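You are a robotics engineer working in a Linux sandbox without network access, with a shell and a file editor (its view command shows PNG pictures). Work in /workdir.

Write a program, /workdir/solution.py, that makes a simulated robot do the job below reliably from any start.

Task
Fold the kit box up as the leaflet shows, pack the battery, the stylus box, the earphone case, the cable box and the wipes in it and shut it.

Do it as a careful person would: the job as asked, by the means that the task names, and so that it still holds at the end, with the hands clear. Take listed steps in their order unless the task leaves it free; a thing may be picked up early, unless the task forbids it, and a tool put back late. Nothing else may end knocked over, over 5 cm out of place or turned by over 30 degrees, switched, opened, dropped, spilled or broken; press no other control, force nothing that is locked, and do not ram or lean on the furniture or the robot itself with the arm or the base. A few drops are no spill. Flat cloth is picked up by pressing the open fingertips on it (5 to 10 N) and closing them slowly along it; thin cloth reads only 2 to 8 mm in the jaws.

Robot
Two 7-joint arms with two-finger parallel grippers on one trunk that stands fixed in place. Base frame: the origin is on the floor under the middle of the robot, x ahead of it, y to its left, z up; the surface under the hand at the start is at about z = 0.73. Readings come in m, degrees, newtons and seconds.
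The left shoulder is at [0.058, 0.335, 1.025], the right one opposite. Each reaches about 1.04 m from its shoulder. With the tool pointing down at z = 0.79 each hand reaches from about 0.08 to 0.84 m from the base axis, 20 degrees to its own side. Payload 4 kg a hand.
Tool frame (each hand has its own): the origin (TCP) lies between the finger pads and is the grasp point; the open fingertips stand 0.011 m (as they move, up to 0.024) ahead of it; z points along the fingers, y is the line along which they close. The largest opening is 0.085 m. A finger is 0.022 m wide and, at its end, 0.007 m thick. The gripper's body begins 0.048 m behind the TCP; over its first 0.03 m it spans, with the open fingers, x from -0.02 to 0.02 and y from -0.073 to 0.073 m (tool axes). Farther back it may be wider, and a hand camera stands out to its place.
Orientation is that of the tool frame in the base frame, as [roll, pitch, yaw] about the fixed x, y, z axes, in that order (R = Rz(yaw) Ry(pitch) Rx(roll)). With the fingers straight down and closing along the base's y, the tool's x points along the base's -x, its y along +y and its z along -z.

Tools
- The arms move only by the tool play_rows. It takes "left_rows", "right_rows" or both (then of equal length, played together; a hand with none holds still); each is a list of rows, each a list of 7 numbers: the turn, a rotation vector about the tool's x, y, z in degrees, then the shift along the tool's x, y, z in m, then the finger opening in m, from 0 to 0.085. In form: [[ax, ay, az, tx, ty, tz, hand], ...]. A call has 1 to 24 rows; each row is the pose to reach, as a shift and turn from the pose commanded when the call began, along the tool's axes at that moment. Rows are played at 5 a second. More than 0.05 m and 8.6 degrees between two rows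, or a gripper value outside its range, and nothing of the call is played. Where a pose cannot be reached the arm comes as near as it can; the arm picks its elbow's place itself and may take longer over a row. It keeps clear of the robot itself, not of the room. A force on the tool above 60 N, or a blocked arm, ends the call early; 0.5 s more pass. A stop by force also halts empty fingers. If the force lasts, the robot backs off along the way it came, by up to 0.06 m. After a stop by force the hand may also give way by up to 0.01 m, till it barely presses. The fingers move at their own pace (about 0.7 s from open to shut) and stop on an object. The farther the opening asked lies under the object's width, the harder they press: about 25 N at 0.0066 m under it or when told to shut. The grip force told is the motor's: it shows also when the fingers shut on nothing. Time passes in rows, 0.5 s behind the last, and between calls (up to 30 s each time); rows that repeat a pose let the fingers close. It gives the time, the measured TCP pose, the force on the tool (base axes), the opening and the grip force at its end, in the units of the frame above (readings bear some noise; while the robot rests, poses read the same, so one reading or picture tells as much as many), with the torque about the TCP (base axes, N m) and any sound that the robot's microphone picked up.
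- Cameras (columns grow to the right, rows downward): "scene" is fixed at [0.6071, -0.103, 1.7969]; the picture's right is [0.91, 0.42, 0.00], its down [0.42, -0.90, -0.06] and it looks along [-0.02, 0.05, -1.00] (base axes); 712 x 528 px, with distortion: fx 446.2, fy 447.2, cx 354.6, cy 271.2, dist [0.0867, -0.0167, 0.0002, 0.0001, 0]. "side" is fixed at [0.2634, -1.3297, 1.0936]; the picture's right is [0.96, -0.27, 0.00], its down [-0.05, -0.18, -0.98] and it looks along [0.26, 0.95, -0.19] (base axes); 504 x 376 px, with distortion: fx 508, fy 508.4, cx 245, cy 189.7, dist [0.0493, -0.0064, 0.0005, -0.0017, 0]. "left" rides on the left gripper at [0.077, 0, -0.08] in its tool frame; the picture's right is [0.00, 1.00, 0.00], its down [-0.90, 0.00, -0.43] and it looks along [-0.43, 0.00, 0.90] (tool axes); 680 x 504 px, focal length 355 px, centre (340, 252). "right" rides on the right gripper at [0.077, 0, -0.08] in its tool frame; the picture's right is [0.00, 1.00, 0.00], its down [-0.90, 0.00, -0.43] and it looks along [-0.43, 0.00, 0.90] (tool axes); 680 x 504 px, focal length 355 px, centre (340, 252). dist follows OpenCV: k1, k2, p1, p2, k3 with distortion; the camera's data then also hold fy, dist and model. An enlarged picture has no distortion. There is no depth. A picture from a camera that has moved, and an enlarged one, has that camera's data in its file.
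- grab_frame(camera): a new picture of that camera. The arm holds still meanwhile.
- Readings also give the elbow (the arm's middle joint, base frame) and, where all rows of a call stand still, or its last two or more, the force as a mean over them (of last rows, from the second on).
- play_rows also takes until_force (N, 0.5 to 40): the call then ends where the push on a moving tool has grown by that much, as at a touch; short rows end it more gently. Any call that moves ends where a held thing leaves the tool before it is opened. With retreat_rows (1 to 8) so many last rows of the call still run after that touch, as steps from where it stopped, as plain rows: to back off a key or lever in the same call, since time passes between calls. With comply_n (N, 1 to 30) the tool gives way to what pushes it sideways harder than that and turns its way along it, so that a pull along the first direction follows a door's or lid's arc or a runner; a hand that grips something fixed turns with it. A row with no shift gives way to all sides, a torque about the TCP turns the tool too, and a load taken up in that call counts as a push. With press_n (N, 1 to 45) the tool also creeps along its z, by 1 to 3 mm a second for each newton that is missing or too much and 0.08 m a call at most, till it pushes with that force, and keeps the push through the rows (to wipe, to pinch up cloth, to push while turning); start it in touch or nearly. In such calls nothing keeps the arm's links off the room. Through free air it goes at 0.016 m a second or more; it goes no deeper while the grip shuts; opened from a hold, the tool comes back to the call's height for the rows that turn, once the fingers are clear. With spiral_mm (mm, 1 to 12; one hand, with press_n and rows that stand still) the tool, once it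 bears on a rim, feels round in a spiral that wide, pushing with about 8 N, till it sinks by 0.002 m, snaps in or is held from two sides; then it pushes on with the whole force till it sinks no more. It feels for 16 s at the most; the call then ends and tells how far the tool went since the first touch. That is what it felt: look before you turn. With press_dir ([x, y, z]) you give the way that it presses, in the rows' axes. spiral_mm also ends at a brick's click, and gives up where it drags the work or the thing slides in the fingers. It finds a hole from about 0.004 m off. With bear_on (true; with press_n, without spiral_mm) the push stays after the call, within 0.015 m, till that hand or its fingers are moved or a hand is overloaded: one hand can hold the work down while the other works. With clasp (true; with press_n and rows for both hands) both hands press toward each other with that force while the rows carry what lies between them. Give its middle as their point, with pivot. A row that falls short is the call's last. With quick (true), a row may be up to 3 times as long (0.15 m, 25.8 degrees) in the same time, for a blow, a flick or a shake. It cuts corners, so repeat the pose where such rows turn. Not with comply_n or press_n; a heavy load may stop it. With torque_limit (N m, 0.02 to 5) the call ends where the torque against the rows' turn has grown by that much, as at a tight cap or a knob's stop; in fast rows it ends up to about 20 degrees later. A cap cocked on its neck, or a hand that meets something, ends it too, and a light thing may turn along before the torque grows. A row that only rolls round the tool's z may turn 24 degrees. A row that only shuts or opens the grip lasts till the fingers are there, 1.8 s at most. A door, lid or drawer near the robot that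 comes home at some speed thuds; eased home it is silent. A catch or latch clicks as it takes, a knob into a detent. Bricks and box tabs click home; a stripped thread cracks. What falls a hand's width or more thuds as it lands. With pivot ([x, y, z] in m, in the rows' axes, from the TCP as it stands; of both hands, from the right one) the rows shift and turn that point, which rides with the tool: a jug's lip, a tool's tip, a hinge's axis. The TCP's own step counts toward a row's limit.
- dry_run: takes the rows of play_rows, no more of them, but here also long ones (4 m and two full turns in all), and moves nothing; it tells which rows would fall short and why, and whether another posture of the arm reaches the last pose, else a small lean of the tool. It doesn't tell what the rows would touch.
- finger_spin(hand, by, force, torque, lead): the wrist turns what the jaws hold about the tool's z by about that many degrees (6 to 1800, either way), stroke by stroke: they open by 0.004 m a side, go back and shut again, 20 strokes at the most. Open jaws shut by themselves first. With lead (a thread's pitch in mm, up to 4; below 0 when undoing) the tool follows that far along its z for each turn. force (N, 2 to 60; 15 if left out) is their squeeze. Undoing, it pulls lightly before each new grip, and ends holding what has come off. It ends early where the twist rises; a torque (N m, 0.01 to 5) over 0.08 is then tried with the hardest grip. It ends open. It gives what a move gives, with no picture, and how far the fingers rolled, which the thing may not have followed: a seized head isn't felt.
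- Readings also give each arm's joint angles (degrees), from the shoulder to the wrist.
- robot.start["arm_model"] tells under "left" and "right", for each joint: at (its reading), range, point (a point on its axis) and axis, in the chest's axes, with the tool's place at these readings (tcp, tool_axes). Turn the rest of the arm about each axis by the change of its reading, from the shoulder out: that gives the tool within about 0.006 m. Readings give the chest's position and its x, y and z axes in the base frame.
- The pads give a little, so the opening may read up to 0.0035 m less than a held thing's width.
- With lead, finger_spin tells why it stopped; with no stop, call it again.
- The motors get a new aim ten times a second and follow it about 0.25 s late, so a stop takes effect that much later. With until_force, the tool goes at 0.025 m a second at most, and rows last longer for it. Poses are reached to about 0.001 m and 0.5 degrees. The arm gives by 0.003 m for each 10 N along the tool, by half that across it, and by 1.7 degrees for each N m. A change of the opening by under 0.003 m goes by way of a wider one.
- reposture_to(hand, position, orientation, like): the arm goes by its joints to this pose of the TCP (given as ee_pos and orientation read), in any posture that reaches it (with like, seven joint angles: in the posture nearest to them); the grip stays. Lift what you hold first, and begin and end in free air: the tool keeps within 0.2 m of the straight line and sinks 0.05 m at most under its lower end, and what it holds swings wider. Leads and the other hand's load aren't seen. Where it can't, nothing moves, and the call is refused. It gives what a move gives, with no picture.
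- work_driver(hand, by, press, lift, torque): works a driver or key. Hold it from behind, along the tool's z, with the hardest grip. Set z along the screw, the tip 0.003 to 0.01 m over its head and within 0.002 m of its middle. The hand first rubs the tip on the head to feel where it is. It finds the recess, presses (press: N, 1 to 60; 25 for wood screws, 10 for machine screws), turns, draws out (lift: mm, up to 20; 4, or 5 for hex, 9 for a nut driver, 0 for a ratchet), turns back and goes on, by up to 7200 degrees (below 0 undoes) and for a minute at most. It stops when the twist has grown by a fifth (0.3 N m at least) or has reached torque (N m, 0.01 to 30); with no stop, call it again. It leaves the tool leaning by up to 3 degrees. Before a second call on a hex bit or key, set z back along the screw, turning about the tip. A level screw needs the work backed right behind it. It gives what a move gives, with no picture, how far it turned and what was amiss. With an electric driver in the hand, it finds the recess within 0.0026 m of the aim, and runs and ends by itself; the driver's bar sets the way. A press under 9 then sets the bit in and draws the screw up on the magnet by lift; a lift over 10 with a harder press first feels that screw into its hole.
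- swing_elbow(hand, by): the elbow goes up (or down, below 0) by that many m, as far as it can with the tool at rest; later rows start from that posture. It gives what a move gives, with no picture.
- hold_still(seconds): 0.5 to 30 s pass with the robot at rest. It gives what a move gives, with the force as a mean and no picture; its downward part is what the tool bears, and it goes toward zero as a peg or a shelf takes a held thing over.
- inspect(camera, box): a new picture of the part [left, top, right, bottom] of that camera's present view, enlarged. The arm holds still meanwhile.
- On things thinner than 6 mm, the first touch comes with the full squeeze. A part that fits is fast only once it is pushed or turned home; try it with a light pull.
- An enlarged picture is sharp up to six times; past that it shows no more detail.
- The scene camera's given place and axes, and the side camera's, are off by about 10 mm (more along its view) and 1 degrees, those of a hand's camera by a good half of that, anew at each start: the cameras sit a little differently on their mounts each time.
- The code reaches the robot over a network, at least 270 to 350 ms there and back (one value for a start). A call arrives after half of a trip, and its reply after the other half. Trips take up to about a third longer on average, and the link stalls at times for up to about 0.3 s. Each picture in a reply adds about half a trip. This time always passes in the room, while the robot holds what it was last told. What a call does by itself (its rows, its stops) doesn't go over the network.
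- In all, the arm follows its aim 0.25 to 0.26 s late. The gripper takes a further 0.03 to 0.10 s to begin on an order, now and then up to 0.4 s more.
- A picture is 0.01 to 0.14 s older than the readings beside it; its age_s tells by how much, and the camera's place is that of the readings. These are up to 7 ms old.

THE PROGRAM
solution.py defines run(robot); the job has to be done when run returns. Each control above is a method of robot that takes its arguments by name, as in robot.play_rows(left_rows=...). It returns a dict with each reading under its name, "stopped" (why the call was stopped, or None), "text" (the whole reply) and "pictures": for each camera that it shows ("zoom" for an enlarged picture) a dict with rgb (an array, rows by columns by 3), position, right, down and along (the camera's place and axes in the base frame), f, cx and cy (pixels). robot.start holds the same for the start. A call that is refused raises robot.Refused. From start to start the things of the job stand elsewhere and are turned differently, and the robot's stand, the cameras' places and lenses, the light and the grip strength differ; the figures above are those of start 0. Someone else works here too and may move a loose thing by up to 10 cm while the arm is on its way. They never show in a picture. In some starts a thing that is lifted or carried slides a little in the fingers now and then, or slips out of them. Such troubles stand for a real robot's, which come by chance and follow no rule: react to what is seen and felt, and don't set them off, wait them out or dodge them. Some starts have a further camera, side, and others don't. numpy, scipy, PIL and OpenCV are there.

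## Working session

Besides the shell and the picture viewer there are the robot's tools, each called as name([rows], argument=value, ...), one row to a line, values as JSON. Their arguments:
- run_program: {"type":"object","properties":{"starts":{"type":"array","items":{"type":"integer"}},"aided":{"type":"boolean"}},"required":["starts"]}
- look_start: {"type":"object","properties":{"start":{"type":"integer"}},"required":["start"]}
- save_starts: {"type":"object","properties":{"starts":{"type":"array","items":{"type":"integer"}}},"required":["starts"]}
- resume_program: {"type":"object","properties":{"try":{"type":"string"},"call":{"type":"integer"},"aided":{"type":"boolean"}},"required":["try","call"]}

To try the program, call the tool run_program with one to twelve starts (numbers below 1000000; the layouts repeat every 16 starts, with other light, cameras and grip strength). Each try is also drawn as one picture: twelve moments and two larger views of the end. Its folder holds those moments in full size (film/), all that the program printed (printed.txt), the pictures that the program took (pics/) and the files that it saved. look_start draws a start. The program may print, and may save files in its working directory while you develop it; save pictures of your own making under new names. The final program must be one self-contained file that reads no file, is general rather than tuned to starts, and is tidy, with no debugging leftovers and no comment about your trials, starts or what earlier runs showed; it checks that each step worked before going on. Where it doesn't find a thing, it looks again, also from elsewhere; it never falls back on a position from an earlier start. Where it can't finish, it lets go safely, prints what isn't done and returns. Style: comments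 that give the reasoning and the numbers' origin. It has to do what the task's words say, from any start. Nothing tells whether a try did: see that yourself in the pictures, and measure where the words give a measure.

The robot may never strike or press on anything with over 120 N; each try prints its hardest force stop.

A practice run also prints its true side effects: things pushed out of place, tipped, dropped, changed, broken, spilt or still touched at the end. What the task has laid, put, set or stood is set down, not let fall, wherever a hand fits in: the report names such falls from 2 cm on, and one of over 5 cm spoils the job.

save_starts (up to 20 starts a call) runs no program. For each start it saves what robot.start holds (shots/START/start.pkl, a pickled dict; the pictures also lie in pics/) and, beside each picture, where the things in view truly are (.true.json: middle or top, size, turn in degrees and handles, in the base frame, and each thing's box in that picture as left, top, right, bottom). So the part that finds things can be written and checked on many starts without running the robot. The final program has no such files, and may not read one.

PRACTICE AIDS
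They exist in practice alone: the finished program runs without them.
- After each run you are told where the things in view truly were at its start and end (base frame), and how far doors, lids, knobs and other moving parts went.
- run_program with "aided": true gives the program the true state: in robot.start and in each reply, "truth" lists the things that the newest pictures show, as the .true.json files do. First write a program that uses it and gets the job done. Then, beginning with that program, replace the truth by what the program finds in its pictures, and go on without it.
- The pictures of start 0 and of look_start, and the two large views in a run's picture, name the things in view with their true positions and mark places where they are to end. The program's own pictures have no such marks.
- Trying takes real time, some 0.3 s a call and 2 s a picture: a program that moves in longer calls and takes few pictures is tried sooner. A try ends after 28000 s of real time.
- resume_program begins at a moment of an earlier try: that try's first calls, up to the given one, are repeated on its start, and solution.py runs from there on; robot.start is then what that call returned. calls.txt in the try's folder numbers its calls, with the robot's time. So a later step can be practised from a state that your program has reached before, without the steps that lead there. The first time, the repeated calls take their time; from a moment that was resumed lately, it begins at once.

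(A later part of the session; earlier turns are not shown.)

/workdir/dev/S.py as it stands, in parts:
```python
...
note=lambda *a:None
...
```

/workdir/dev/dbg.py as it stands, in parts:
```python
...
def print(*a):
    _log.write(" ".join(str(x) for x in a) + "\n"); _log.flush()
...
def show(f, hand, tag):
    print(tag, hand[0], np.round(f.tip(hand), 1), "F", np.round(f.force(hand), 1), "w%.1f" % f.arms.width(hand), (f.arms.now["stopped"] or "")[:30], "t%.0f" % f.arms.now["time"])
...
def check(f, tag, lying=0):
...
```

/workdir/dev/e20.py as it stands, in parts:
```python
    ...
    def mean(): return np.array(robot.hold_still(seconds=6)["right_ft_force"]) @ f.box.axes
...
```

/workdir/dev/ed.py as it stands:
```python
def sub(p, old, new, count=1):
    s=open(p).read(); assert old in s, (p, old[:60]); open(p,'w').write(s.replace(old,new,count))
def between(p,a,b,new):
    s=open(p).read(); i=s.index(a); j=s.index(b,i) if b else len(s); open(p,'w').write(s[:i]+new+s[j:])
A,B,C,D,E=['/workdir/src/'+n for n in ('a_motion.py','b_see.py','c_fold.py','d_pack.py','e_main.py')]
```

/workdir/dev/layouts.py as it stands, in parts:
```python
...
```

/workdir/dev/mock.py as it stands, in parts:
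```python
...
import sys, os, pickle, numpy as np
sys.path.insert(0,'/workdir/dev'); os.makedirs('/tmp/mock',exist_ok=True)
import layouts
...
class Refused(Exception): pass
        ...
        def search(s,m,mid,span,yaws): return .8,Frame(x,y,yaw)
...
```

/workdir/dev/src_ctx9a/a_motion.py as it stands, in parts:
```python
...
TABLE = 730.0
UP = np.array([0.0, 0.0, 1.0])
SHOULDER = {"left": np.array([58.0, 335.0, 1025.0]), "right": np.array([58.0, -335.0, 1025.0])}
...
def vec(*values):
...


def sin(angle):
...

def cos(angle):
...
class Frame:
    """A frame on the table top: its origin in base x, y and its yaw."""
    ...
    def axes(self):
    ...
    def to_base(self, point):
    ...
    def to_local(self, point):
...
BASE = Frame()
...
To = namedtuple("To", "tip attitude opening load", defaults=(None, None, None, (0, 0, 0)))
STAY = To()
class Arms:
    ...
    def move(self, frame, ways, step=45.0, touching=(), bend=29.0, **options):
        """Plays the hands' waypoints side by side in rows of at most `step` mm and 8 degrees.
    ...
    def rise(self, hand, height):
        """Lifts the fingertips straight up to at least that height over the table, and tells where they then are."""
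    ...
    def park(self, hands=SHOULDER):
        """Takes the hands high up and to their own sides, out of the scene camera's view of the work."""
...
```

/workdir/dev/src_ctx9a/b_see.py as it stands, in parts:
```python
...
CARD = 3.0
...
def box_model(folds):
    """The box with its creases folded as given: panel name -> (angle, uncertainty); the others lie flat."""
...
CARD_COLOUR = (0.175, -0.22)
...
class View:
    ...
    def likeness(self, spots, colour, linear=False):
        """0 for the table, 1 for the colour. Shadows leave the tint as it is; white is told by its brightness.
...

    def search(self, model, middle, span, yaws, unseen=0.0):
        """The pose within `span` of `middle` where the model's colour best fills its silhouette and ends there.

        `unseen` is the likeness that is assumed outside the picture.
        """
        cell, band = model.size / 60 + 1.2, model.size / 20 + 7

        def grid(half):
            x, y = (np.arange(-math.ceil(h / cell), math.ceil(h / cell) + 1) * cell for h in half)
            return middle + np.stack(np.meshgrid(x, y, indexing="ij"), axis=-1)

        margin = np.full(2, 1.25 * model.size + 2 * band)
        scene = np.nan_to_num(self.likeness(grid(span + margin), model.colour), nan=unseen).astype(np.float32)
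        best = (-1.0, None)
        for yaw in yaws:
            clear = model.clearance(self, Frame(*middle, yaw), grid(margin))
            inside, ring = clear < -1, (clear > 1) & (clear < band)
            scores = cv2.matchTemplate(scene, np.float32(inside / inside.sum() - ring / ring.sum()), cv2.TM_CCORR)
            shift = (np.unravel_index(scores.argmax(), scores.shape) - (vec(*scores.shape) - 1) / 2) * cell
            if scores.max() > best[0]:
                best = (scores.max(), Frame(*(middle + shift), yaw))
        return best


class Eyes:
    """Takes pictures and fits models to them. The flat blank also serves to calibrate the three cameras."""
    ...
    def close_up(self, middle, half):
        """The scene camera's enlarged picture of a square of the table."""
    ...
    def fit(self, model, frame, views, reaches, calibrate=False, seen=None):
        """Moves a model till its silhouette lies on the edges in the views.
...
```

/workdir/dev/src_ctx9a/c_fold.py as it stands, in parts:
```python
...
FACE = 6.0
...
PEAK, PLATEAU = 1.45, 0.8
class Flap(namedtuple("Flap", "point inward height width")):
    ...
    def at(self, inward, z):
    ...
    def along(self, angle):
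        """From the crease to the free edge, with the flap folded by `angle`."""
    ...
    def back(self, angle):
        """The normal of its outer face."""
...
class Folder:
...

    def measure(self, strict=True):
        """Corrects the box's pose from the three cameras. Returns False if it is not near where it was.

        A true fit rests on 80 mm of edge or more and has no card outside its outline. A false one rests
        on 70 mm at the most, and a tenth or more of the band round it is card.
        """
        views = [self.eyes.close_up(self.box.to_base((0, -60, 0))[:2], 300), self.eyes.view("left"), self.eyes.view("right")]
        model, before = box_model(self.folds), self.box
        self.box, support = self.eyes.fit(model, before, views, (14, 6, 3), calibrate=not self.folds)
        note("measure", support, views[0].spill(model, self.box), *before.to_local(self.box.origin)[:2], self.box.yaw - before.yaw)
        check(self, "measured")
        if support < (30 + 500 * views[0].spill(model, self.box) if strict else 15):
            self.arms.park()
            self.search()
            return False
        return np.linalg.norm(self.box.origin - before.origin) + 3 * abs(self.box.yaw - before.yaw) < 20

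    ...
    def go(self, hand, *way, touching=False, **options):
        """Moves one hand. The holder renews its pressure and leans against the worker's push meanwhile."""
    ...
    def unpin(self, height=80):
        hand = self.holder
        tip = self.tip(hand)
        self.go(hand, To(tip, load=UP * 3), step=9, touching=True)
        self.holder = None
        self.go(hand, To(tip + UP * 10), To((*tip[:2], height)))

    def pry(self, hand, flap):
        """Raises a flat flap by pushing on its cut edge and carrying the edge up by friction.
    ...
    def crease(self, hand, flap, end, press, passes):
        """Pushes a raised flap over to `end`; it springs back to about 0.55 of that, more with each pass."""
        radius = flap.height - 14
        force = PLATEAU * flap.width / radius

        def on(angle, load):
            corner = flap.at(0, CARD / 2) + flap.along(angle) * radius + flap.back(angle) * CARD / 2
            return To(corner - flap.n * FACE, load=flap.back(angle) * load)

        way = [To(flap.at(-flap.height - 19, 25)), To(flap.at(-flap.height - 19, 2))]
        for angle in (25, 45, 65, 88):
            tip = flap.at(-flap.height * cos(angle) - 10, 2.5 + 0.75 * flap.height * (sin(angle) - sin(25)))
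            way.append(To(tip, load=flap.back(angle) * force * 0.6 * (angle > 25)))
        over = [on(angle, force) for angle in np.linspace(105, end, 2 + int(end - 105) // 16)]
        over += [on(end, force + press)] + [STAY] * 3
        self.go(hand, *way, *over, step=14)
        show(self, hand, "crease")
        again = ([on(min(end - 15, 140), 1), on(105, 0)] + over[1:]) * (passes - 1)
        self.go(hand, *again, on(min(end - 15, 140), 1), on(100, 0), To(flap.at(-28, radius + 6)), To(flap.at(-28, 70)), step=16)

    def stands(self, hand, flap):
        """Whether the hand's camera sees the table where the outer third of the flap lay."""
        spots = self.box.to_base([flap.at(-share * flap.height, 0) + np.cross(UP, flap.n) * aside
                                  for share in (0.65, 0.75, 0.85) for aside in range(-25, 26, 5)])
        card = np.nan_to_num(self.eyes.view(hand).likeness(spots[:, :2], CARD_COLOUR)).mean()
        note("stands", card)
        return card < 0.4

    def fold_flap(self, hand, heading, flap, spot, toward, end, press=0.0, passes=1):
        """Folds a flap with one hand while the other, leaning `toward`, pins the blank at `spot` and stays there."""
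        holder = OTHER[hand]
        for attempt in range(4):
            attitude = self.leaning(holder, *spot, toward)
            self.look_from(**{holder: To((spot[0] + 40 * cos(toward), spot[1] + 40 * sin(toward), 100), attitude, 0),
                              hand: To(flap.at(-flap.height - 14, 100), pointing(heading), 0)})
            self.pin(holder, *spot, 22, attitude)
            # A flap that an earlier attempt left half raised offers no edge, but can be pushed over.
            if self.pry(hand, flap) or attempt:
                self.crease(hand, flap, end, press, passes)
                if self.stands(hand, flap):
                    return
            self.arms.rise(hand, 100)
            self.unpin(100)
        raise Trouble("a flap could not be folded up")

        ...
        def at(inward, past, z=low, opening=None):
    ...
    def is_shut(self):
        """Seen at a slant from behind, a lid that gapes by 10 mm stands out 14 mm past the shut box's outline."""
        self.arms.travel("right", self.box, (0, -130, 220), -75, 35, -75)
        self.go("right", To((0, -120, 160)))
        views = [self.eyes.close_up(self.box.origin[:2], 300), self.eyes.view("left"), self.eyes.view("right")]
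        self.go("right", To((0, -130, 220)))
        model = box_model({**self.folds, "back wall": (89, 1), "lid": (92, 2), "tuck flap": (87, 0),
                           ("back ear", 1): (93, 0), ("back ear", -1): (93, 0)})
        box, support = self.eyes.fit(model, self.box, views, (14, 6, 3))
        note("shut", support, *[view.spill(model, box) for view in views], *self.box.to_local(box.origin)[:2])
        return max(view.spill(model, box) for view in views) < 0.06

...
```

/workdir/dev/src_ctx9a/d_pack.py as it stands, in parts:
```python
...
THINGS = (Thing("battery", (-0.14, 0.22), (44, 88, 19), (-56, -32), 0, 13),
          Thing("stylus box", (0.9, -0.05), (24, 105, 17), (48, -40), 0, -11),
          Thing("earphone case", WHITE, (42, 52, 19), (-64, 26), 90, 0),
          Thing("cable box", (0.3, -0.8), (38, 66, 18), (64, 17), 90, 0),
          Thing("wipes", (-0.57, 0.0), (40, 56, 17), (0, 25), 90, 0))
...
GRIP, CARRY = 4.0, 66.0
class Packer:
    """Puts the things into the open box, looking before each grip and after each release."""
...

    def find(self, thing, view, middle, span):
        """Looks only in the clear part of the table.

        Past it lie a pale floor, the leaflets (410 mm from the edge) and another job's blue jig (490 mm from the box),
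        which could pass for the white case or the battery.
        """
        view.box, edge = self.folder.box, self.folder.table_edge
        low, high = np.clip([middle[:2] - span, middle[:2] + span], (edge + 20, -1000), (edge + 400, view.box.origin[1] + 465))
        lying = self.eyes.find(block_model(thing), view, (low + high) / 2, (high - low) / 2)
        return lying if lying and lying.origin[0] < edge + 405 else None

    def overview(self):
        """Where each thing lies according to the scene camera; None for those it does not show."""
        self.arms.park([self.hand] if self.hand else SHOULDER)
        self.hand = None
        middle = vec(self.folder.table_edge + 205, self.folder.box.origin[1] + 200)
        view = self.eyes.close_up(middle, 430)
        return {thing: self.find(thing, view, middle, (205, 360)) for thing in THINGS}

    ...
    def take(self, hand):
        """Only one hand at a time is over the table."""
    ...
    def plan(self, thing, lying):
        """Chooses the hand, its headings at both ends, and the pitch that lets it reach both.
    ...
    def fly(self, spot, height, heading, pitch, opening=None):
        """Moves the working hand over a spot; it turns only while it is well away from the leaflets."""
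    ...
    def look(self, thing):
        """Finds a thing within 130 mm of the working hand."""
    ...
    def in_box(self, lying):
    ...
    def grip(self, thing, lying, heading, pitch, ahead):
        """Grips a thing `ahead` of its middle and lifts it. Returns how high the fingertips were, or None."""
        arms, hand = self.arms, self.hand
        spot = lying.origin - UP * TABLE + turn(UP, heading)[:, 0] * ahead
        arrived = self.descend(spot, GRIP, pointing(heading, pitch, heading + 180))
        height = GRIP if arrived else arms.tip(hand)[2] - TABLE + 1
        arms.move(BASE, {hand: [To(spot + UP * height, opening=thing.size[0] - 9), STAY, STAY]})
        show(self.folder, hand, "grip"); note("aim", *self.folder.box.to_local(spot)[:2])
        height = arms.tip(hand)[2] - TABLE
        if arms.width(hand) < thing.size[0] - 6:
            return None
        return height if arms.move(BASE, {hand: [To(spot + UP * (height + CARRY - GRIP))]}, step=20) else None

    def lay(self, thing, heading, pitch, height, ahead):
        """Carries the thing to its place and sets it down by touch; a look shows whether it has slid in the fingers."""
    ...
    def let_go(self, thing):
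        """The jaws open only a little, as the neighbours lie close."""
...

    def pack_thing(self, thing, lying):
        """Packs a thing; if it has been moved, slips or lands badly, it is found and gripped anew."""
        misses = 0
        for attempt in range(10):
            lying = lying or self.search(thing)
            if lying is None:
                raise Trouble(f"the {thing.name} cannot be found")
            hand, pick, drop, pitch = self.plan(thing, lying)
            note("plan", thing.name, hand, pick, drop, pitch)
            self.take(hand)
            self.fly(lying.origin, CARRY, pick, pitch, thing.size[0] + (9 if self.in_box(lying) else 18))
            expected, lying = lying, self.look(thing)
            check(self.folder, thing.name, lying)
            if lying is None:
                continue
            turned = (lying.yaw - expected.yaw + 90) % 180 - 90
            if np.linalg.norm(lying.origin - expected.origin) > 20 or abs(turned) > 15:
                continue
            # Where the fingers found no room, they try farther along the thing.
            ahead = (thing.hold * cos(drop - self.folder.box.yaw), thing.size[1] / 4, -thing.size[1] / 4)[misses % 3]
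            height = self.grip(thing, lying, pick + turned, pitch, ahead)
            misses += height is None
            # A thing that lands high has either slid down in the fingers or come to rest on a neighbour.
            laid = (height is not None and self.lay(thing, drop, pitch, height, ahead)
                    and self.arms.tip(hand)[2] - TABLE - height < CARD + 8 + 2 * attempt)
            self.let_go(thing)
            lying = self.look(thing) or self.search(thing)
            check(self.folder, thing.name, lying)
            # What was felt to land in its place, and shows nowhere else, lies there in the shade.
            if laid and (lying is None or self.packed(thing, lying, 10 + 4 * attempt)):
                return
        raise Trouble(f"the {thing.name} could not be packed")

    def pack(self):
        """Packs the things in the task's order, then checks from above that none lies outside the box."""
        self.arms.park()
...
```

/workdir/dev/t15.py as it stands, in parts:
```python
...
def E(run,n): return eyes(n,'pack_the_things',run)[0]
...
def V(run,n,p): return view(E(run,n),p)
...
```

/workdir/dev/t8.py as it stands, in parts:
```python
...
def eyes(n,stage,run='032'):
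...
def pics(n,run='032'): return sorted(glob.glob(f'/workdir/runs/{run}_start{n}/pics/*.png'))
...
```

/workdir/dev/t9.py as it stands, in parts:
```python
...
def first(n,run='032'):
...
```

View /workdir/tmp.png

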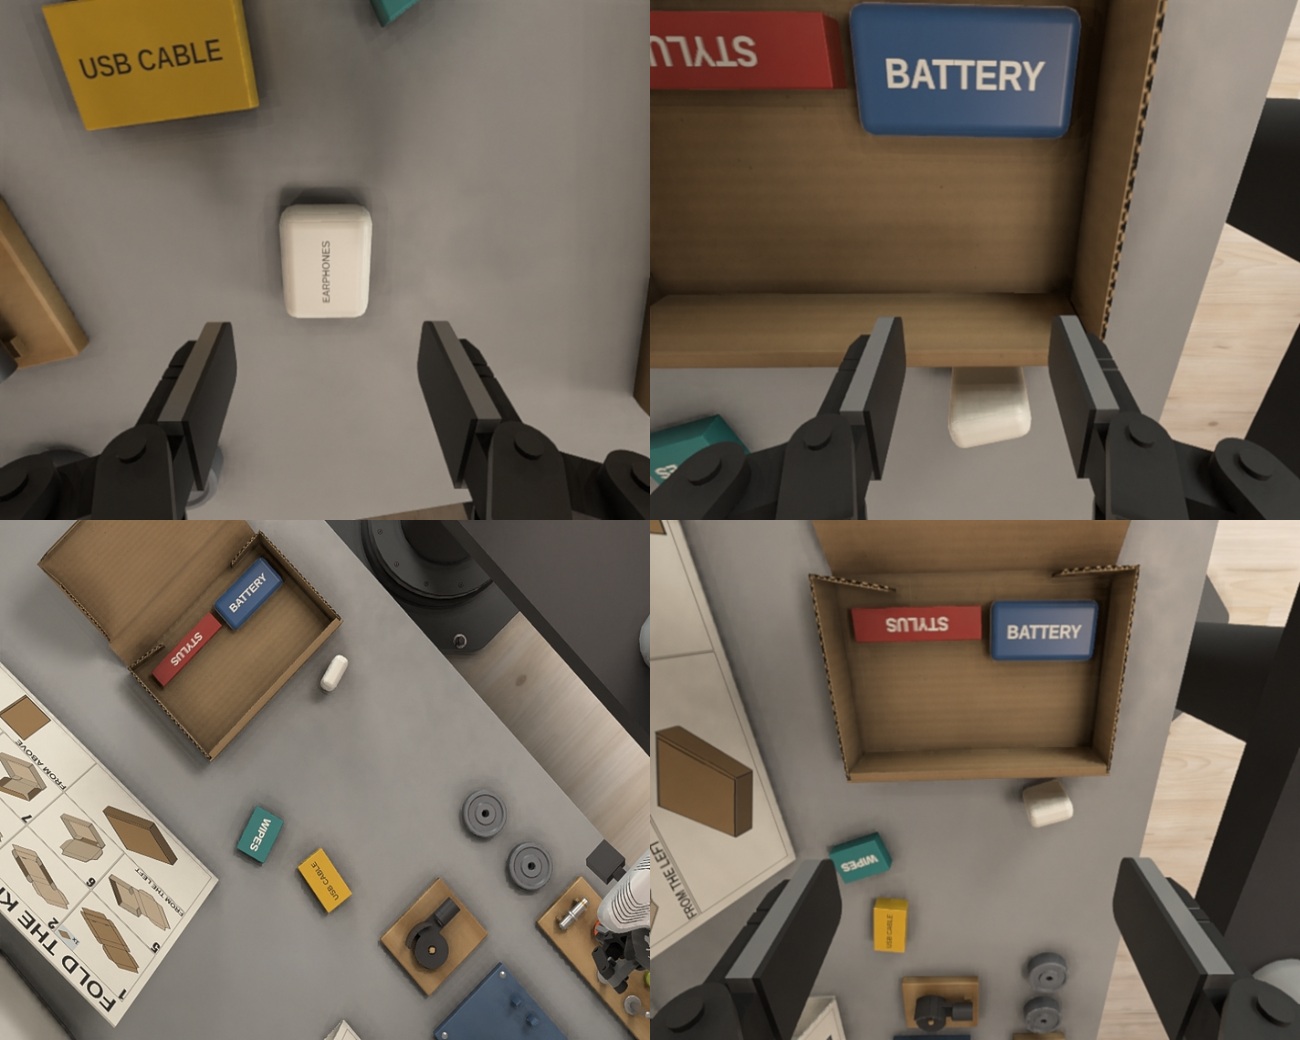

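```bash
cd /workdir; cat dev/mkset.py dev/t16.py; grep -h "# shut" runs/052_*/log.txt runs/043_*/log.txt | tr '\n' ' '; grep -n "" runs/052_start239/calls.txt | tail -28 | head -12
```

```text
from t8 import *
import os, re, layouts
os.chdir('/workdir'); L={n:layouts.layout(n) for n in range(16)}
cases=[]
for d in sorted(glob.glob('runs/03[248]_*')+glob.glob('runs/04[2-9]_*')+glob.glob('runs/05*')):
    if not os.path.exists(d+'/stage_pack_the_things.pkl') or not os.path.exists(d+'/pics/000_scene.png'): continue
    run,n=d[5:8],int(d.split('start')[1]); st=pickle.load(open(d+'/stage_pack_the_things.pkl','rb'))
    log=open(d+'/log.txt').read().split('== pack')[1].split('== shut')[0]
    P=pics(n,run); k=[p[:-4].split('_')[-1] for p in P]
    # the pack stage begins with zoom, zoom, left, right after the 'rest' zoom
    idx=[i for i in range(len(P)-4) if k[i:i+4]==['zoom','zoom','left','right'] and k[i+4] in('left','right')]
    nb=len(re.findall('# measure',open(d+'/log.txt').read().split('== pack')[0]))
    tri=[i for i in range(len(P)-2) if k[i:i+3]==['zoom','left','right']]
    i=tri[nb]-1
    m=re.search(r'measured err.* at \[ *([-\d.]+) +([-\d.]+) *\] ([-\d.]+)',log); box=Frame(*map(float,m.groups()))
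    T=L[n%16][4]; at={t.name:(*(1000*np.array(T[t.name]['centre'][:2])),T[t.name]['yaw']+90) for t in THINGS if t.name in T}
    add=lambda p,t,pose,tag:cases.append(dict(run=run,n=n,pic=p,name=t,pose=pose,tag=tag,edge=st['edge'],box=(*box.origin[:2],box.yaw)))
    for t in at: add(P[i],t,at[t],'over')
    j=i+4; groups=log.split('# plan ')[1:]; ok=True
    for t,g in zip(THINGS,groups):
        if not g.startswith(t.name) or 'held' not in g or 'down' not in g: ok=False; break
        place=(*box.to_base((*t.place,0))[:2],box.yaw+t.lengthwise)
        if t.name in at: add(P[j],t.name,at[t.name],'table')
        add(P[j+1],t.name,None,'held'); add(P[j+2],t.name,place,'box'); j+=3
        if 'lies' not in g: ok=False
        if not ok:
            if k[j]=='zoom': add(P[j],t.name,place,'overbox')
            break
    if ok and len(groups)>=5 and j<len(P) and k[j]=='zoom':
        for t in THINGS: add(P[j],t.name,(*box.to_base((*t.place,0))[:2],box.yaw+t.lengthwise),'overbox')
pickle.dump(cases,open('dev/cases.pkl','wb'))
import collections; print(collections.Counter(c['tag'] for c in cases), len({(c['run'],c['n']) for c in cases}))
from t15 import *
import copy, types
def px(v,P):
    x,y,z=((P-v.position)@v.axes.T).T; x,y=x/z,y/z; k1,k2=v.picture.get('dist',np.zeros(5))[:2]; r=x*x+y*y; s=1+k1*r+k2*r*r
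    return np.c_[v.picture['f']*x*s+v.picture['cx'],v.picture.get('fy',v.picture['f'])*y*s+v.picture['cy']]
res=[]; last=[]
note=lambda *a:last.append(a)
import S; S.note=note
for c in cases:
    if c['pose'] is None or hash((c['n'],int(c['run'])))%2!=int(sys.argv[1]) or (len(sys.argv)>2 and c['name'][0] not in sys.argv[2]): continue
    v=V(c['run'],c['n'],c['pic']); t=TH[c['name']]; f=Frame(*c['pose']); box=Frame(*c['box'])
    p=Packer(types.SimpleNamespace(arms=None,eyes=E(c['run'],c['n']),box=box,table_edge=c['edge']))
    mid,span=(vec(c['edge']+205,box.origin[1]+200),(205,360)) if 'over' in c['tag'] else (f.origin[:2]+(5,-7),(130,130))
    last.clear(); g=p.find(t,v,mid,span); a=last[-1][1:] if last else (0,0,0)
    err=(np.linalg.norm(g.origin-f.origin),abs((g.yaw-f.yaw+90)%180-90)) if g else (99,99)
    w,l,h=t.size; u=copy.copy(v); m=np.zeros(v.rgb.shape[:2],np.uint8)
    cv2.fillConvexPoly(m,cv2.convexHull(px(v,f.to_base([(x*(l/2+6),y*(w/2+6),z) for x in(-1,1) for y in(-1,1) for z in(0,h+4)])).astype(np.int32)),255)
    u.rgb=v.rgb.copy(); u.rgb[m>0]=v.grey*((.62,.5,.38) if 'box' in c['tag'] else 1)
    last.clear(); g=p.find(t,u,mid,span); b=last[-1][1:] if last else (0,0,0)
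    res.append((c['name'],c['tag'],c['run'],c['n'],*a,*err,*b,g is not None))
pickle.dump(res,open('/tmp/r%s.pkl'%sys.argv[1],'wb'))
  # shut 741.43 0.00 0.00 0.00 0.06 1.90   # shut 667.82 0.00 0.00 0.00 0.39 -0.21   # shut 706.45 0.00 0.00 0.00 0.40 -0.27   # shut 716.66 0.00 0.02 0.00 -1.49 0.18   # shut 484.24 0.00 0.00 0.00 1.28 3.72   # shut 674.84 0.00 0.00 0.00 0.26 -0.07   # shut 528.62 0.00 0.00 0.00 1.55 -0.43   # shut 619.80 0.00 0.00 0.00 0.04 0.43   # shut 727.34 0.00 0.00 0.00 -1.99 1.79   # shut 416.91 0.14 0.10 0.13 -0.94 0.93   # shut 463.51 0.14 0.10 0.12 0.05 0.68   # shut 447.20 0.14 0.10 0.12 -0.44 0.14   # shut 680.47 0.00 0.01 0.00 -0.23 0.99   # shut 700.97 0.00 0.00 0.00 0.07 0.54   # shut 587.35 0.00 0.00 0.00 1.74 4.86   # shut 47.67 0.29 0.20 1.00 -0.04 4.68   # shut 664.50 0.00 0.00 0.00 0.68 -0.14   # shut 680.54 0.00 0.00 0.00 0.87 -0.72   # shut 571.90 0.00 0.00 0.00 -1.21 0.09   # shut 590.12 0.00 0.00 0.00 -0.90 1.46   # shut 533.39 0.00 0.00 0.00 1.74 -0.46   # shut 704.24 0.00 0.00 0.00 -1.31 -0.49   # shut 600.88 0.00 0.00 0.00 -0.20 4.20 209:209 437.2 s play_rows
210:210 439.0 s play_rows
211:211 439.3 s grab_frame
212:212 441.2 s play_rows
213:213 443.1 s play_rows
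214:214 444.6 s play_rows
215:215 446.2 s play_rows
216:216 449.2 s play_rows
217:217 450.8 s play_rows
218:218 451.1 s grab_frame
219:219 453.1 s play_rows
220:220 456.7 s play_rows
```

```bash
cd /workdir && cat > /tmp/p4.py <<'EOF'
import sys; sys.path.insert(0,'/workdir/dev')
from ed import *
between(C,'''        tip = self.tip(hand)
        self.go(hand, To(tip - n * 8), To((*(out''','''        over = [on(angle, force)''','''        # From 45 degrees on the edge slides up the pad, so a level push takes it to square.
        self.go(hand, To(flap.at(-FACE - 3, min(self.tip(hand)[2], flap.height - 10)), square, load=-n * need), step=8)
        show(self, hand, "square")
        return True

    def scoop(self, hand, flap):
        """Pushes a flap to square that an earlier attempt has left half raised."""
        way = [To(flap.at(-flap.height - 19, 25)), To(flap.at(-flap.height - 19, 2))]
        for angle in (25, 45, 65, 88):
            tip = flap.at(-flap.height * cos(angle) - 10, 2.5 + 0.75 * flap.height * (sin(angle) - sin(25)))
            way.append(To(tip, load=flap.back(angle) * PLATEAU * flap.width / flap.height * (angle > 25)))
        self.go(hand, *way, step=14)

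    def crease(self, hand, flap, end, press, passes):
        """Pushes an upright flap over to `end`; it springs back to about 0.55 of that, more with each pass."""
        radius = flap.height - 14
        force = PLATEAU * flap.width / radius

        def on(angle, load):
            corner = flap.at(0, CARD / 2) + flap.along(angle) * radius + flap.back(angle) * CARD / 2
            return To(corner - flap.n * FACE, load=flap.back(angle) * load)

''')
sub(C,'self.go(hand, *way, *over, step=14)','self.go(hand, *over, step=14)')
sub(C,'''            # A flap that an earlier attempt left half raised offers no edge, but can be pushed over.
            if self.pry(hand, flap) or attempt:
                self.crease''','''            pried = self.pry(hand, flap)
            if attempt and not pried:
                self.scoop(hand, flap)
            if attempt or pried:
                self.crease''')
between(C,'    def stands(self','        note("stands"','''    def stands(self, hand, flap):
        """Whether the hand's camera sees the table where the outer third of the flap lay.

        A flap that has stayed flat may have shoved the blank along, so the blank is measured first.
        """
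        views = self.views()
        box = self.eyes.fit(box_model(self.folds), self.box, views, (20, 8, 3))[0]
        spots = box.to_base([flap.at(-share * flap.height, 0) + np.cross(UP, flap.n) * aside
                             for share in (0.65, 0.75, 0.85) for aside in range(-25, 26, 5)])
        card = np.nan_to_num(views[Eyes.CAMERAS.index(hand)].likeness(spots[:, :2], CARD_COLOUR)).mean()
''')
sub(C,'note("stands", card)','note("stands", card, *self.box.to_local(box.origin)[:2], box.yaw - self.box.yaw); check(self, "after")')
sub(C,'''    def measure(self''','''    def views(self):
        return [self.eyes.close_up(self.box.to_base((0, -60, 0))[:2], 300), self.eyes.view("left"), self.eyes.view("right")]

    def measure(self''')
sub(C,'''        views = [self.eyes.close_up(self.box.to_base((0, -60, 0))[:2], 300), self.eyes.view("left"), self.eyes.view("right")]
        model, before = box_model(self.folds), self.box''','''        views, model, before = self.views(), box_model(self.folds), self.box''')
sub(C,'''views = [self.eyes.close_up(self.box.origin[:2], 300), self.eyes.view("left"), self.eyes.view("right")]''','views = self.views()')

between(D,'    def overview(self','    def search(self','''    def from_above(self, middle, half):
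        """The scene camera's picture of a square of the table, with the hands out of its way."""
        self.arms.park([self.hand] if self.hand else SHOULDER)
        self.hand = None
        return self.eyes.close_up(middle[:2], half)

    def overview(self):
        """Where each thing lies according to the scene camera; None for those it does not show."""
        middle = self.middle()
        view = self.from_above(middle, 430)
        return {thing: self.find(thing, view, middle, (205, 360)) for thing in THINGS}

''')
sub(D,'''    def find(self, thing''','''    def middle(self):
        """The middle of the table's clear part, in front of the box."""
        return vec(self.folder.table_edge + 205, self.folder.box.origin[1] + 200, TABLE)

    def find(self, thing''')
sub(D,'opening=thing.size[0] - 9), STAY','opening=thing.size[0] - 16), STAY')
sub(D,'if arms.width(hand) < thing.size[0] - 6:','if arms.width(hand) < thing.size[0] - 10:')
sub(D,'''    def pack_thing(self''','''    def drag(self, thing, lying):
        """Draws a thing 30 mm sideways with a fingertip on its top: one that stands falls over, one that lies slides."""
        goal = self.folder.box.to_base((*thing.place, 0)) if self.in_box(lying) else self.middle()
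        way = lying.axes[:, 1] * math.copysign(1, lying.to_local(goal)[1])
        hand, heading, _, pitch = self.plan(thing, lying)
        self.take(hand)
        # On the leading half of its top, the finger's own pressure does not hold the thing upright.
        spot = lying.origin + 6 * way
        self.fly(spot, max(CARRY, thing.size[2] + 25), heading, pitch, 0)
        self.arms.move(BASE, {hand: [To((*spot[:2], 10))]}, until_force=4)
        top = BASE.to_local(self.arms.tip(hand))
        show(self.folder, hand, "drag from")
        self.arms.move(BASE, {hand: [To(top, load=UP * 8), To(top + 30 * way, load=UP * 8 - 4 * way), STAY]}, step=8, touching=[hand])
        show(self.folder, hand, "drag to")
        self.arms.rise(hand, top[2] + 60)

    def tip_over(self, thing):
        """A thing that has fallen out of the hand may stand on its end or its side; from 30 mm on, that is too tall."""
        width, length, height = thing.size
        shapes = [thing._replace(size=size) for size in ((height, width, length), (height, length, width)) if size[2] > 30]
        lost_at = self.arms.tip(self.hand)
        for _ in range(3):
            view = self.from_above(lost_at, 250)
            standing = [(shape, lying) for shape in shapes if (lying := self.find(shape, view, lost_at, (150, 150)))]
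            if not standing:
                return
            note("standing", standing[0][0].size); check(self.folder, thing.name, standing[0][1])
            self.drag(*standing[0])

    def pack_thing(self''')
between(D,'            misses += height is None','''            check(self.folder, thing.name, lying)
            # What was felt''','''            misses += height is None
            # A thing that lands high has either slid down in the fingers or come to rest on a neighbour.
            laid = (height is not None and self.lay(thing, drop, pitch, height, ahead)
                    and self.arms.tip(hand)[2] - TABLE - height < CARD + 8 + 2 * attempt)
            self.let_go(thing)
            if height is None and misses % 2 == 0:
                self.drag(thing, lying)
            if not laid:
                self.tip_over(thing)
            lying = laid and self.look(thing) or self.search(thing)
''')
EOF
python3 /tmp/p4.py; python3 -V; dev/mk full; python3 dev/mock.py 2>&1 | cut -c1-200 | tail -5; cat dev/t15.py dev/S.py | head -60
```

```text
Python 3.13.15
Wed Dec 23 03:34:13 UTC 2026
11 The box is folded, packed and shut. 415s crease the lid close 9
12 The box is folded, packed and shut. 436s pack the thing left lean 20
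13 The box is folded, packed and shut. 427s crease the lid close 10
14 The box is folded, packed and shut. 431s crease the lid close 10
15 The box is folded, packed and shut. 412s crease the lid close 9
from t8 import *
from functools import lru_cache
cases=pickle.load(open('/workdir/dev/cases.pkl','rb')); TH={t.name:t for t in THINGS}
@lru_cache(4)
def E(run,n): return eyes(n,'pack_the_things',run)[0]
@lru_cache(4)
def V(run,n,p): return view(E(run,n),p)
if __name__=='__main__':
    im=np.full((900,1400,3),255,np.uint8); col={'battery':(0,0,255),'stylus box':(255,0,0),'earphone case':(120,120,120),'cable box':(220,170,0),'wipes':(0,160,140)}
    px=lambda t:(int(450+t[0]*350),int(400-t[1]*350)); W=[]
    for c in cases:
        if c['pose'] is None: continue
        v=V(c['run'],c['n'],c['pic']); t=TH[c['name']]; f=Frame(*c['pose']); w,l,h=t.size
        g=np.array([(x*l*.36,y*w*.33,h) for x in np.linspace(-1,1,7) for y in np.linspace(-1,1,5)])
        tint,light=v.tint(v.cast(f.to_base(g)))
        for a in tint[~np.isnan(light)]: cv2.circle(im,px(a),1,col[t.name],-1)
        if t.colour==WHITE:
            W.append((c['tag'],c['n'],np.nanmedian(light),*np.nanmedian(tint,axis=0)))
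        if c['tag'] in('box','overbox'):
            b=Frame(*c['box']); tint,light=v.tint(v.cast(b.to_base(np.array([(x,-68,3) for x in range(-50,51,10)]+[(x,66,3) for x in range(-40,41,20)]))))
            for a in tint[~np.isnan(light)]: cv2.circle(im,px(a),1,(120,60,0),-1)
    for k in np.arange(-1,2.1,.5): cv2.putText(im,'%.1f'%k,px((k,0)),0,.4,(0,0,0)); cv2.putText(im,'%.1f'%k,px((0,k)),0,.4,(0,0,0))
    cv2.imwrite('/workdir/tmp.png',im[:,:1150,::-1])
    for tag in ('over','table','box','overbox'): print(tag,' '.join('%.2f(%.2f,%.2f)'%w[2:] for w in W if w[0]==tag))
import sys, pickle, json, glob, time
sys.path.insert(0,'/workdir/dev')
for _f in sorted(glob.glob('/workdir/src/[a-e]_*.py')): exec(compile(open(_f).read(), _f, 'exec'))
import vis
note=lambda *a:None
np.set_printoptions(precision=1, suppress=True, linewidth=200)
def shot(n):
    s=pickle.load(open(f'/workdir/shots/{n}/start.pkl','rb')); T={}
    for f in glob.glob(f'/workdir/shots/{n}/pics/*.true.json'):
        d=json.load(open(f))
        for t in (d if isinstance(d,list) else d.get('things',d)): T[t['name']]=t
    return s,T
def pic(path):
    d=vis.load(path)
    if 'dist' in d: d['dist']=np.array(d['dist'])
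    return d
def flat(view, frame, xr, yr, res=0.5, colour='rgb'):
    Y,X=np.meshgrid(np.arange(yr[1],yr[0],-res),np.arange(xr[1],xr[0],-res))
    spots=frame.to_base(np.stack([X,Y,0*X],-1))[...,:2]
    if colour=='rgb': im=np.nan_to_num(view.read(spots)).astype(np.uint8)
    else: im=np.repeat((255*np.nan_to_num(view.likeness(spots,colour))).astype(np.uint8)[...,None],3,2)
    def px(spots):
        l=frame.to_local(np.c_[spots,np.full(len(spots),TABLE)]); return np.c_[(yr[1]-l[:,1])/res,(xr[1]-l[:,0])/res]
    return np.ascontiguousarray(im),px
def overlay(view, model, frame, xr=(-175,175), yr=(-315,190), res=0.5, colour='rgb'):
    im,px=flat(view,frame,xr,yr,res,colour)
    p,n,d=model.silhouette(view,frame)
    for u in px(view.cast(frame.to_base(p))): cv2.circle(im,tuple(np.round(u).astype(int).tolist()),1,(0,0,255),-1)
    p,n,r,d=view.edges(model,frame,3)
    for u,k in zip(px(view.cast(view.position+r@view.axes)),d): cv2.circle(im,tuple(np.round(u).astype(int).tolist()),1,(255,0,0) if k<2 else (255,255,0),-1)
    return im
```

```bash
cd /workdir && cat > /tmp/p5.py <<'EOF'
import sys; sys.path.insert(0,'/workdir/dev')
from ed import *
sub(D,'''            if height is None and misses % 2 == 0:
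                self.drag(thing, lying)
''','')
sub(D,'''10 + 4 * attempt)):
                return
''','''10 + 4 * attempt)):
                return
            if lying and height is None and misses % 2 == 0:
                self.drag(thing, lying)
                lying = None
''')
sub(D,'for attempt in range(10):','for attempt in range(12):')
EOF
python3 /tmp/p5.py; cat > dev/t21.py <<'EOF'
from t15 import *
import types, S
last=[]; S.note=lambda *a:last.append(a)
def shapes(t):
    w,l,h=t.size; return [t._replace(size=s) for s in ((h,w,l),(h,l,w)) if s[2]>30]
if sys.argv[1]=='t':
    e,st=eyes(239,'pack_the_things','052'); v=view(e,[p for p in pics(239,'052') if '262_zoom' in p][0])
    p=Packer(types.SimpleNamespace(arms=None,eyes=e,box=Frame(482,-57,1),table_edge=st['edge']))
    for s in shapes(TH['earphone case']):
        last.clear(); g=p.find(s,v,vec(420,-30),(150,150)); print(s.size,last,g and (g.origin,g.yaw))
else:
  n=0
  for k,c in enumerate(cases):
    if 'over' not in c['tag'] or c['n']%2!=int(sys.argv[1]): continue
    v=V(c['run'],c['n'],c['pic']); t=TH[c['name']]; f=Frame(*c['pose']); box=Frame(*c['box'])
    p=Packer(types.SimpleNamespace(arms=None,eyes=E(c['run'],c['n']),box=box,table_edge=c['edge']))
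    for s in shapes(t):
        last.clear(); g=p.find(s,v,f.origin[:2]+(5,30),(150,150)); n+=1
        if g: print(c['run'],c['n'],c['name'],c['tag'],s.size,np.round(last[-1][1:],2).tolist(),np.round(g.origin-f.origin))
  print(n)
EOF
cd dev; grep -n "def eyes" -A8 t8.py; python3 t21.py t; (python3 t21.py 0 & python3 t21.py 1; wait) 2>&1 | tail -40
```

```text
3:def eyes(n,stage,run='032'):
4-    st=pickle.load(open(f'/workdir/runs/{run}_start{n}/stage_{stage}.pkl','rb')); e=fresh(n,run); e.mounts,e.knowledge=st['mounts'],st['knowledge']; return e,st
5-def pics(n,run='032'): return sorted(glob.glob(f'/workdir/runs/{run}_start{n}/pics/*.png'))
6-def view(e,p): return e.view({'zoom':'scene'}.get(p[:-4].split('_')[-1],p[:-4].split('_')[-1]),pic(p))
7-if __name__=='__main__':
8-  ims=[]
9-  for n in (12,4):
10-    e,st=eyes(n,'shut_the_lid'); P=pics(n)
11-    m=box_model({**st['folds'],'back wall':(89,1),'lid':(92,2),'tuck flap':(87,0),('back ear',1):(93,0),('back ear',-1):(93,0)})
(19, 42, 52) [('find', np.float32(0.7405983), np.float64(25.15500707816786), np.float64(0.0))] (array([412.2,  54.7, 730. ]), np.float64(15.4130404618023))
(19, 52, 42) [('find', np.float32(0.62564206), np.float64(12.72143160908964), np.float64(0.0))] (array([406.7,  53.5, 730. ]), np.float64(14.781632421632343))
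042 23 earphone case overbox (19, 52, 42) [0.74, 23.26, 0.08] [0. 1. 0.]
042 27 stylus box over (17, 24, 105) [0.62, -0.0, 0.0] [-41. -10.   0.]
042 27 earphone case over (19, 42, 52) [0.72, 13.06, 0.02] [-0.  7.  0.]
042 27 earphone case over (19, 52, 42) [0.64, 7.89, 0.11] [-7. 12.  0.]
042 27 cable box over (18, 66, 38) [0.71, 12.74, 0.07] [-12.  -4.   0.]
042 27 earphone case overbox (19, 42, 52) [0.83, 24.74, 0.0] [ 0. -4.  0.]
042 27 earphone case overbox (19, 52, 42) [0.76, 13.47, 0.03] [1. 2. 0.]
175
032 12 stylus box over (17, 24, 105) [0.81, 11.74, 0.05] [-38. -15.   0.]
032 4 stylus box over (17, 24, 105) [0.82, 16.27, 0.11] [ -0. -40.   0.]
034 16 stylus box over (17, 24, 105) [0.69, 11.76, 0.09] [-43.   7.   0.]
034 16 wipes over (17, 40, 56) [0.56, 12.56, 0.09] [-6. -8.  0.]
034 26 stylus box over (17, 24, 105) [0.59, 3.1, 0.0] [44. -1.  0.]
034 26 stylus box overbox (17, 24, 105) [0.67, 10.92, 0.06] [39. 11.  0.]
038 18 stylus box over (17, 24, 105) [0.8, 14.65, 0.07] [  5. -35.   0.]
038 18 stylus box overbox (17, 24, 105) [0.63, 0.0, 0.01] [-47.   8.   0.]
038 30 stylus box over (17, 24, 105) [0.58, 2.07, 0.0] [-35. -10.   0.]
042 122 battery over (19, 44, 88) [0.63, 1.98, 0.1] [-37.  -4.   0.]
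042 122 stylus box over (17, 24, 105) [0.63, 0.0, 0.1] [-49. -20.   0.]
042 122 earphone case over (19, 42, 52) [0.75, 14.88, 0.0] [-12.  -2.   0.]
042 122 earphone case over (19, 52, 42) [0.71, 12.91, 0.03] [ 2. -7.  0.]
042 122 earphone case overbox (19, 42, 52) [0.79, 37.52, 0.0] [-4. -4.  0.]
042 122 earphone case overbox (19, 52, 42) [0.77, 4.16, 0.02] [-3. -1.  0.]
042 124 stylus box over (17, 24, 105) [0.59, 1.59, 0.02] [-35. -24.   0.]
042 124 earphone case over (19, 42, 52) [0.69, 15.55, 0.11] [-5. -2.  0.]
042 138 stylus box over (17, 24, 105) [0.57, 5.9, 0.07] [56. -5.  0.]
042 22 stylus box over (17, 24, 105) [0.63, 0.0, 0.0] [49. -6.  0.]
042 24 battery over (19, 44, 88) [0.64, -0.0, 0.12] [-32.  -9.   0.]
042 24 stylus box over (17, 24, 105) [0.6, -0.0, 0.0] [-41. -10.   0.]
042 24 earphone case over (19, 42, 52) [0.73, 15.39, 0.0] [ -7. -15.   0.]
042 24 earphone case over (19, 52, 42) [0.72, 12.88, 0.0] [-4.  6.  0.]
042 24 cable box over (18, 38, 66) [0.64, 2.19, 0.0] [ -9. -19.   0.]
042 24 cable box over (18, 66, 38) [0.86, 12.98, 0.0] [-3. -7.  0.]
042 24 wipes over (17, 40, 56) [0.54, -0.0, 0.09] [ -6. -16.   0.]
042 24 earphone case overbox (19, 42, 52) [0.79, 25.57, 0.0] [-3. -3.  0.]
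042 24 earphone case overbox (19, 52, 42) [0.76, 14.09, 0.04] [-2.  3.  0.]
042 28 stylus box over (17, 24, 105) [0.82, 12.05, 0.04] [-36. -15.   0.]
042 28 battery overbox (19, 44, 88) [0.7, 14.03, 0.12] [-17.   9.   0.]
042 28 stylus box overbox (17, 24, 105) [0.6, -0.0, 0.0] [-39.   8.   0.]
185
```

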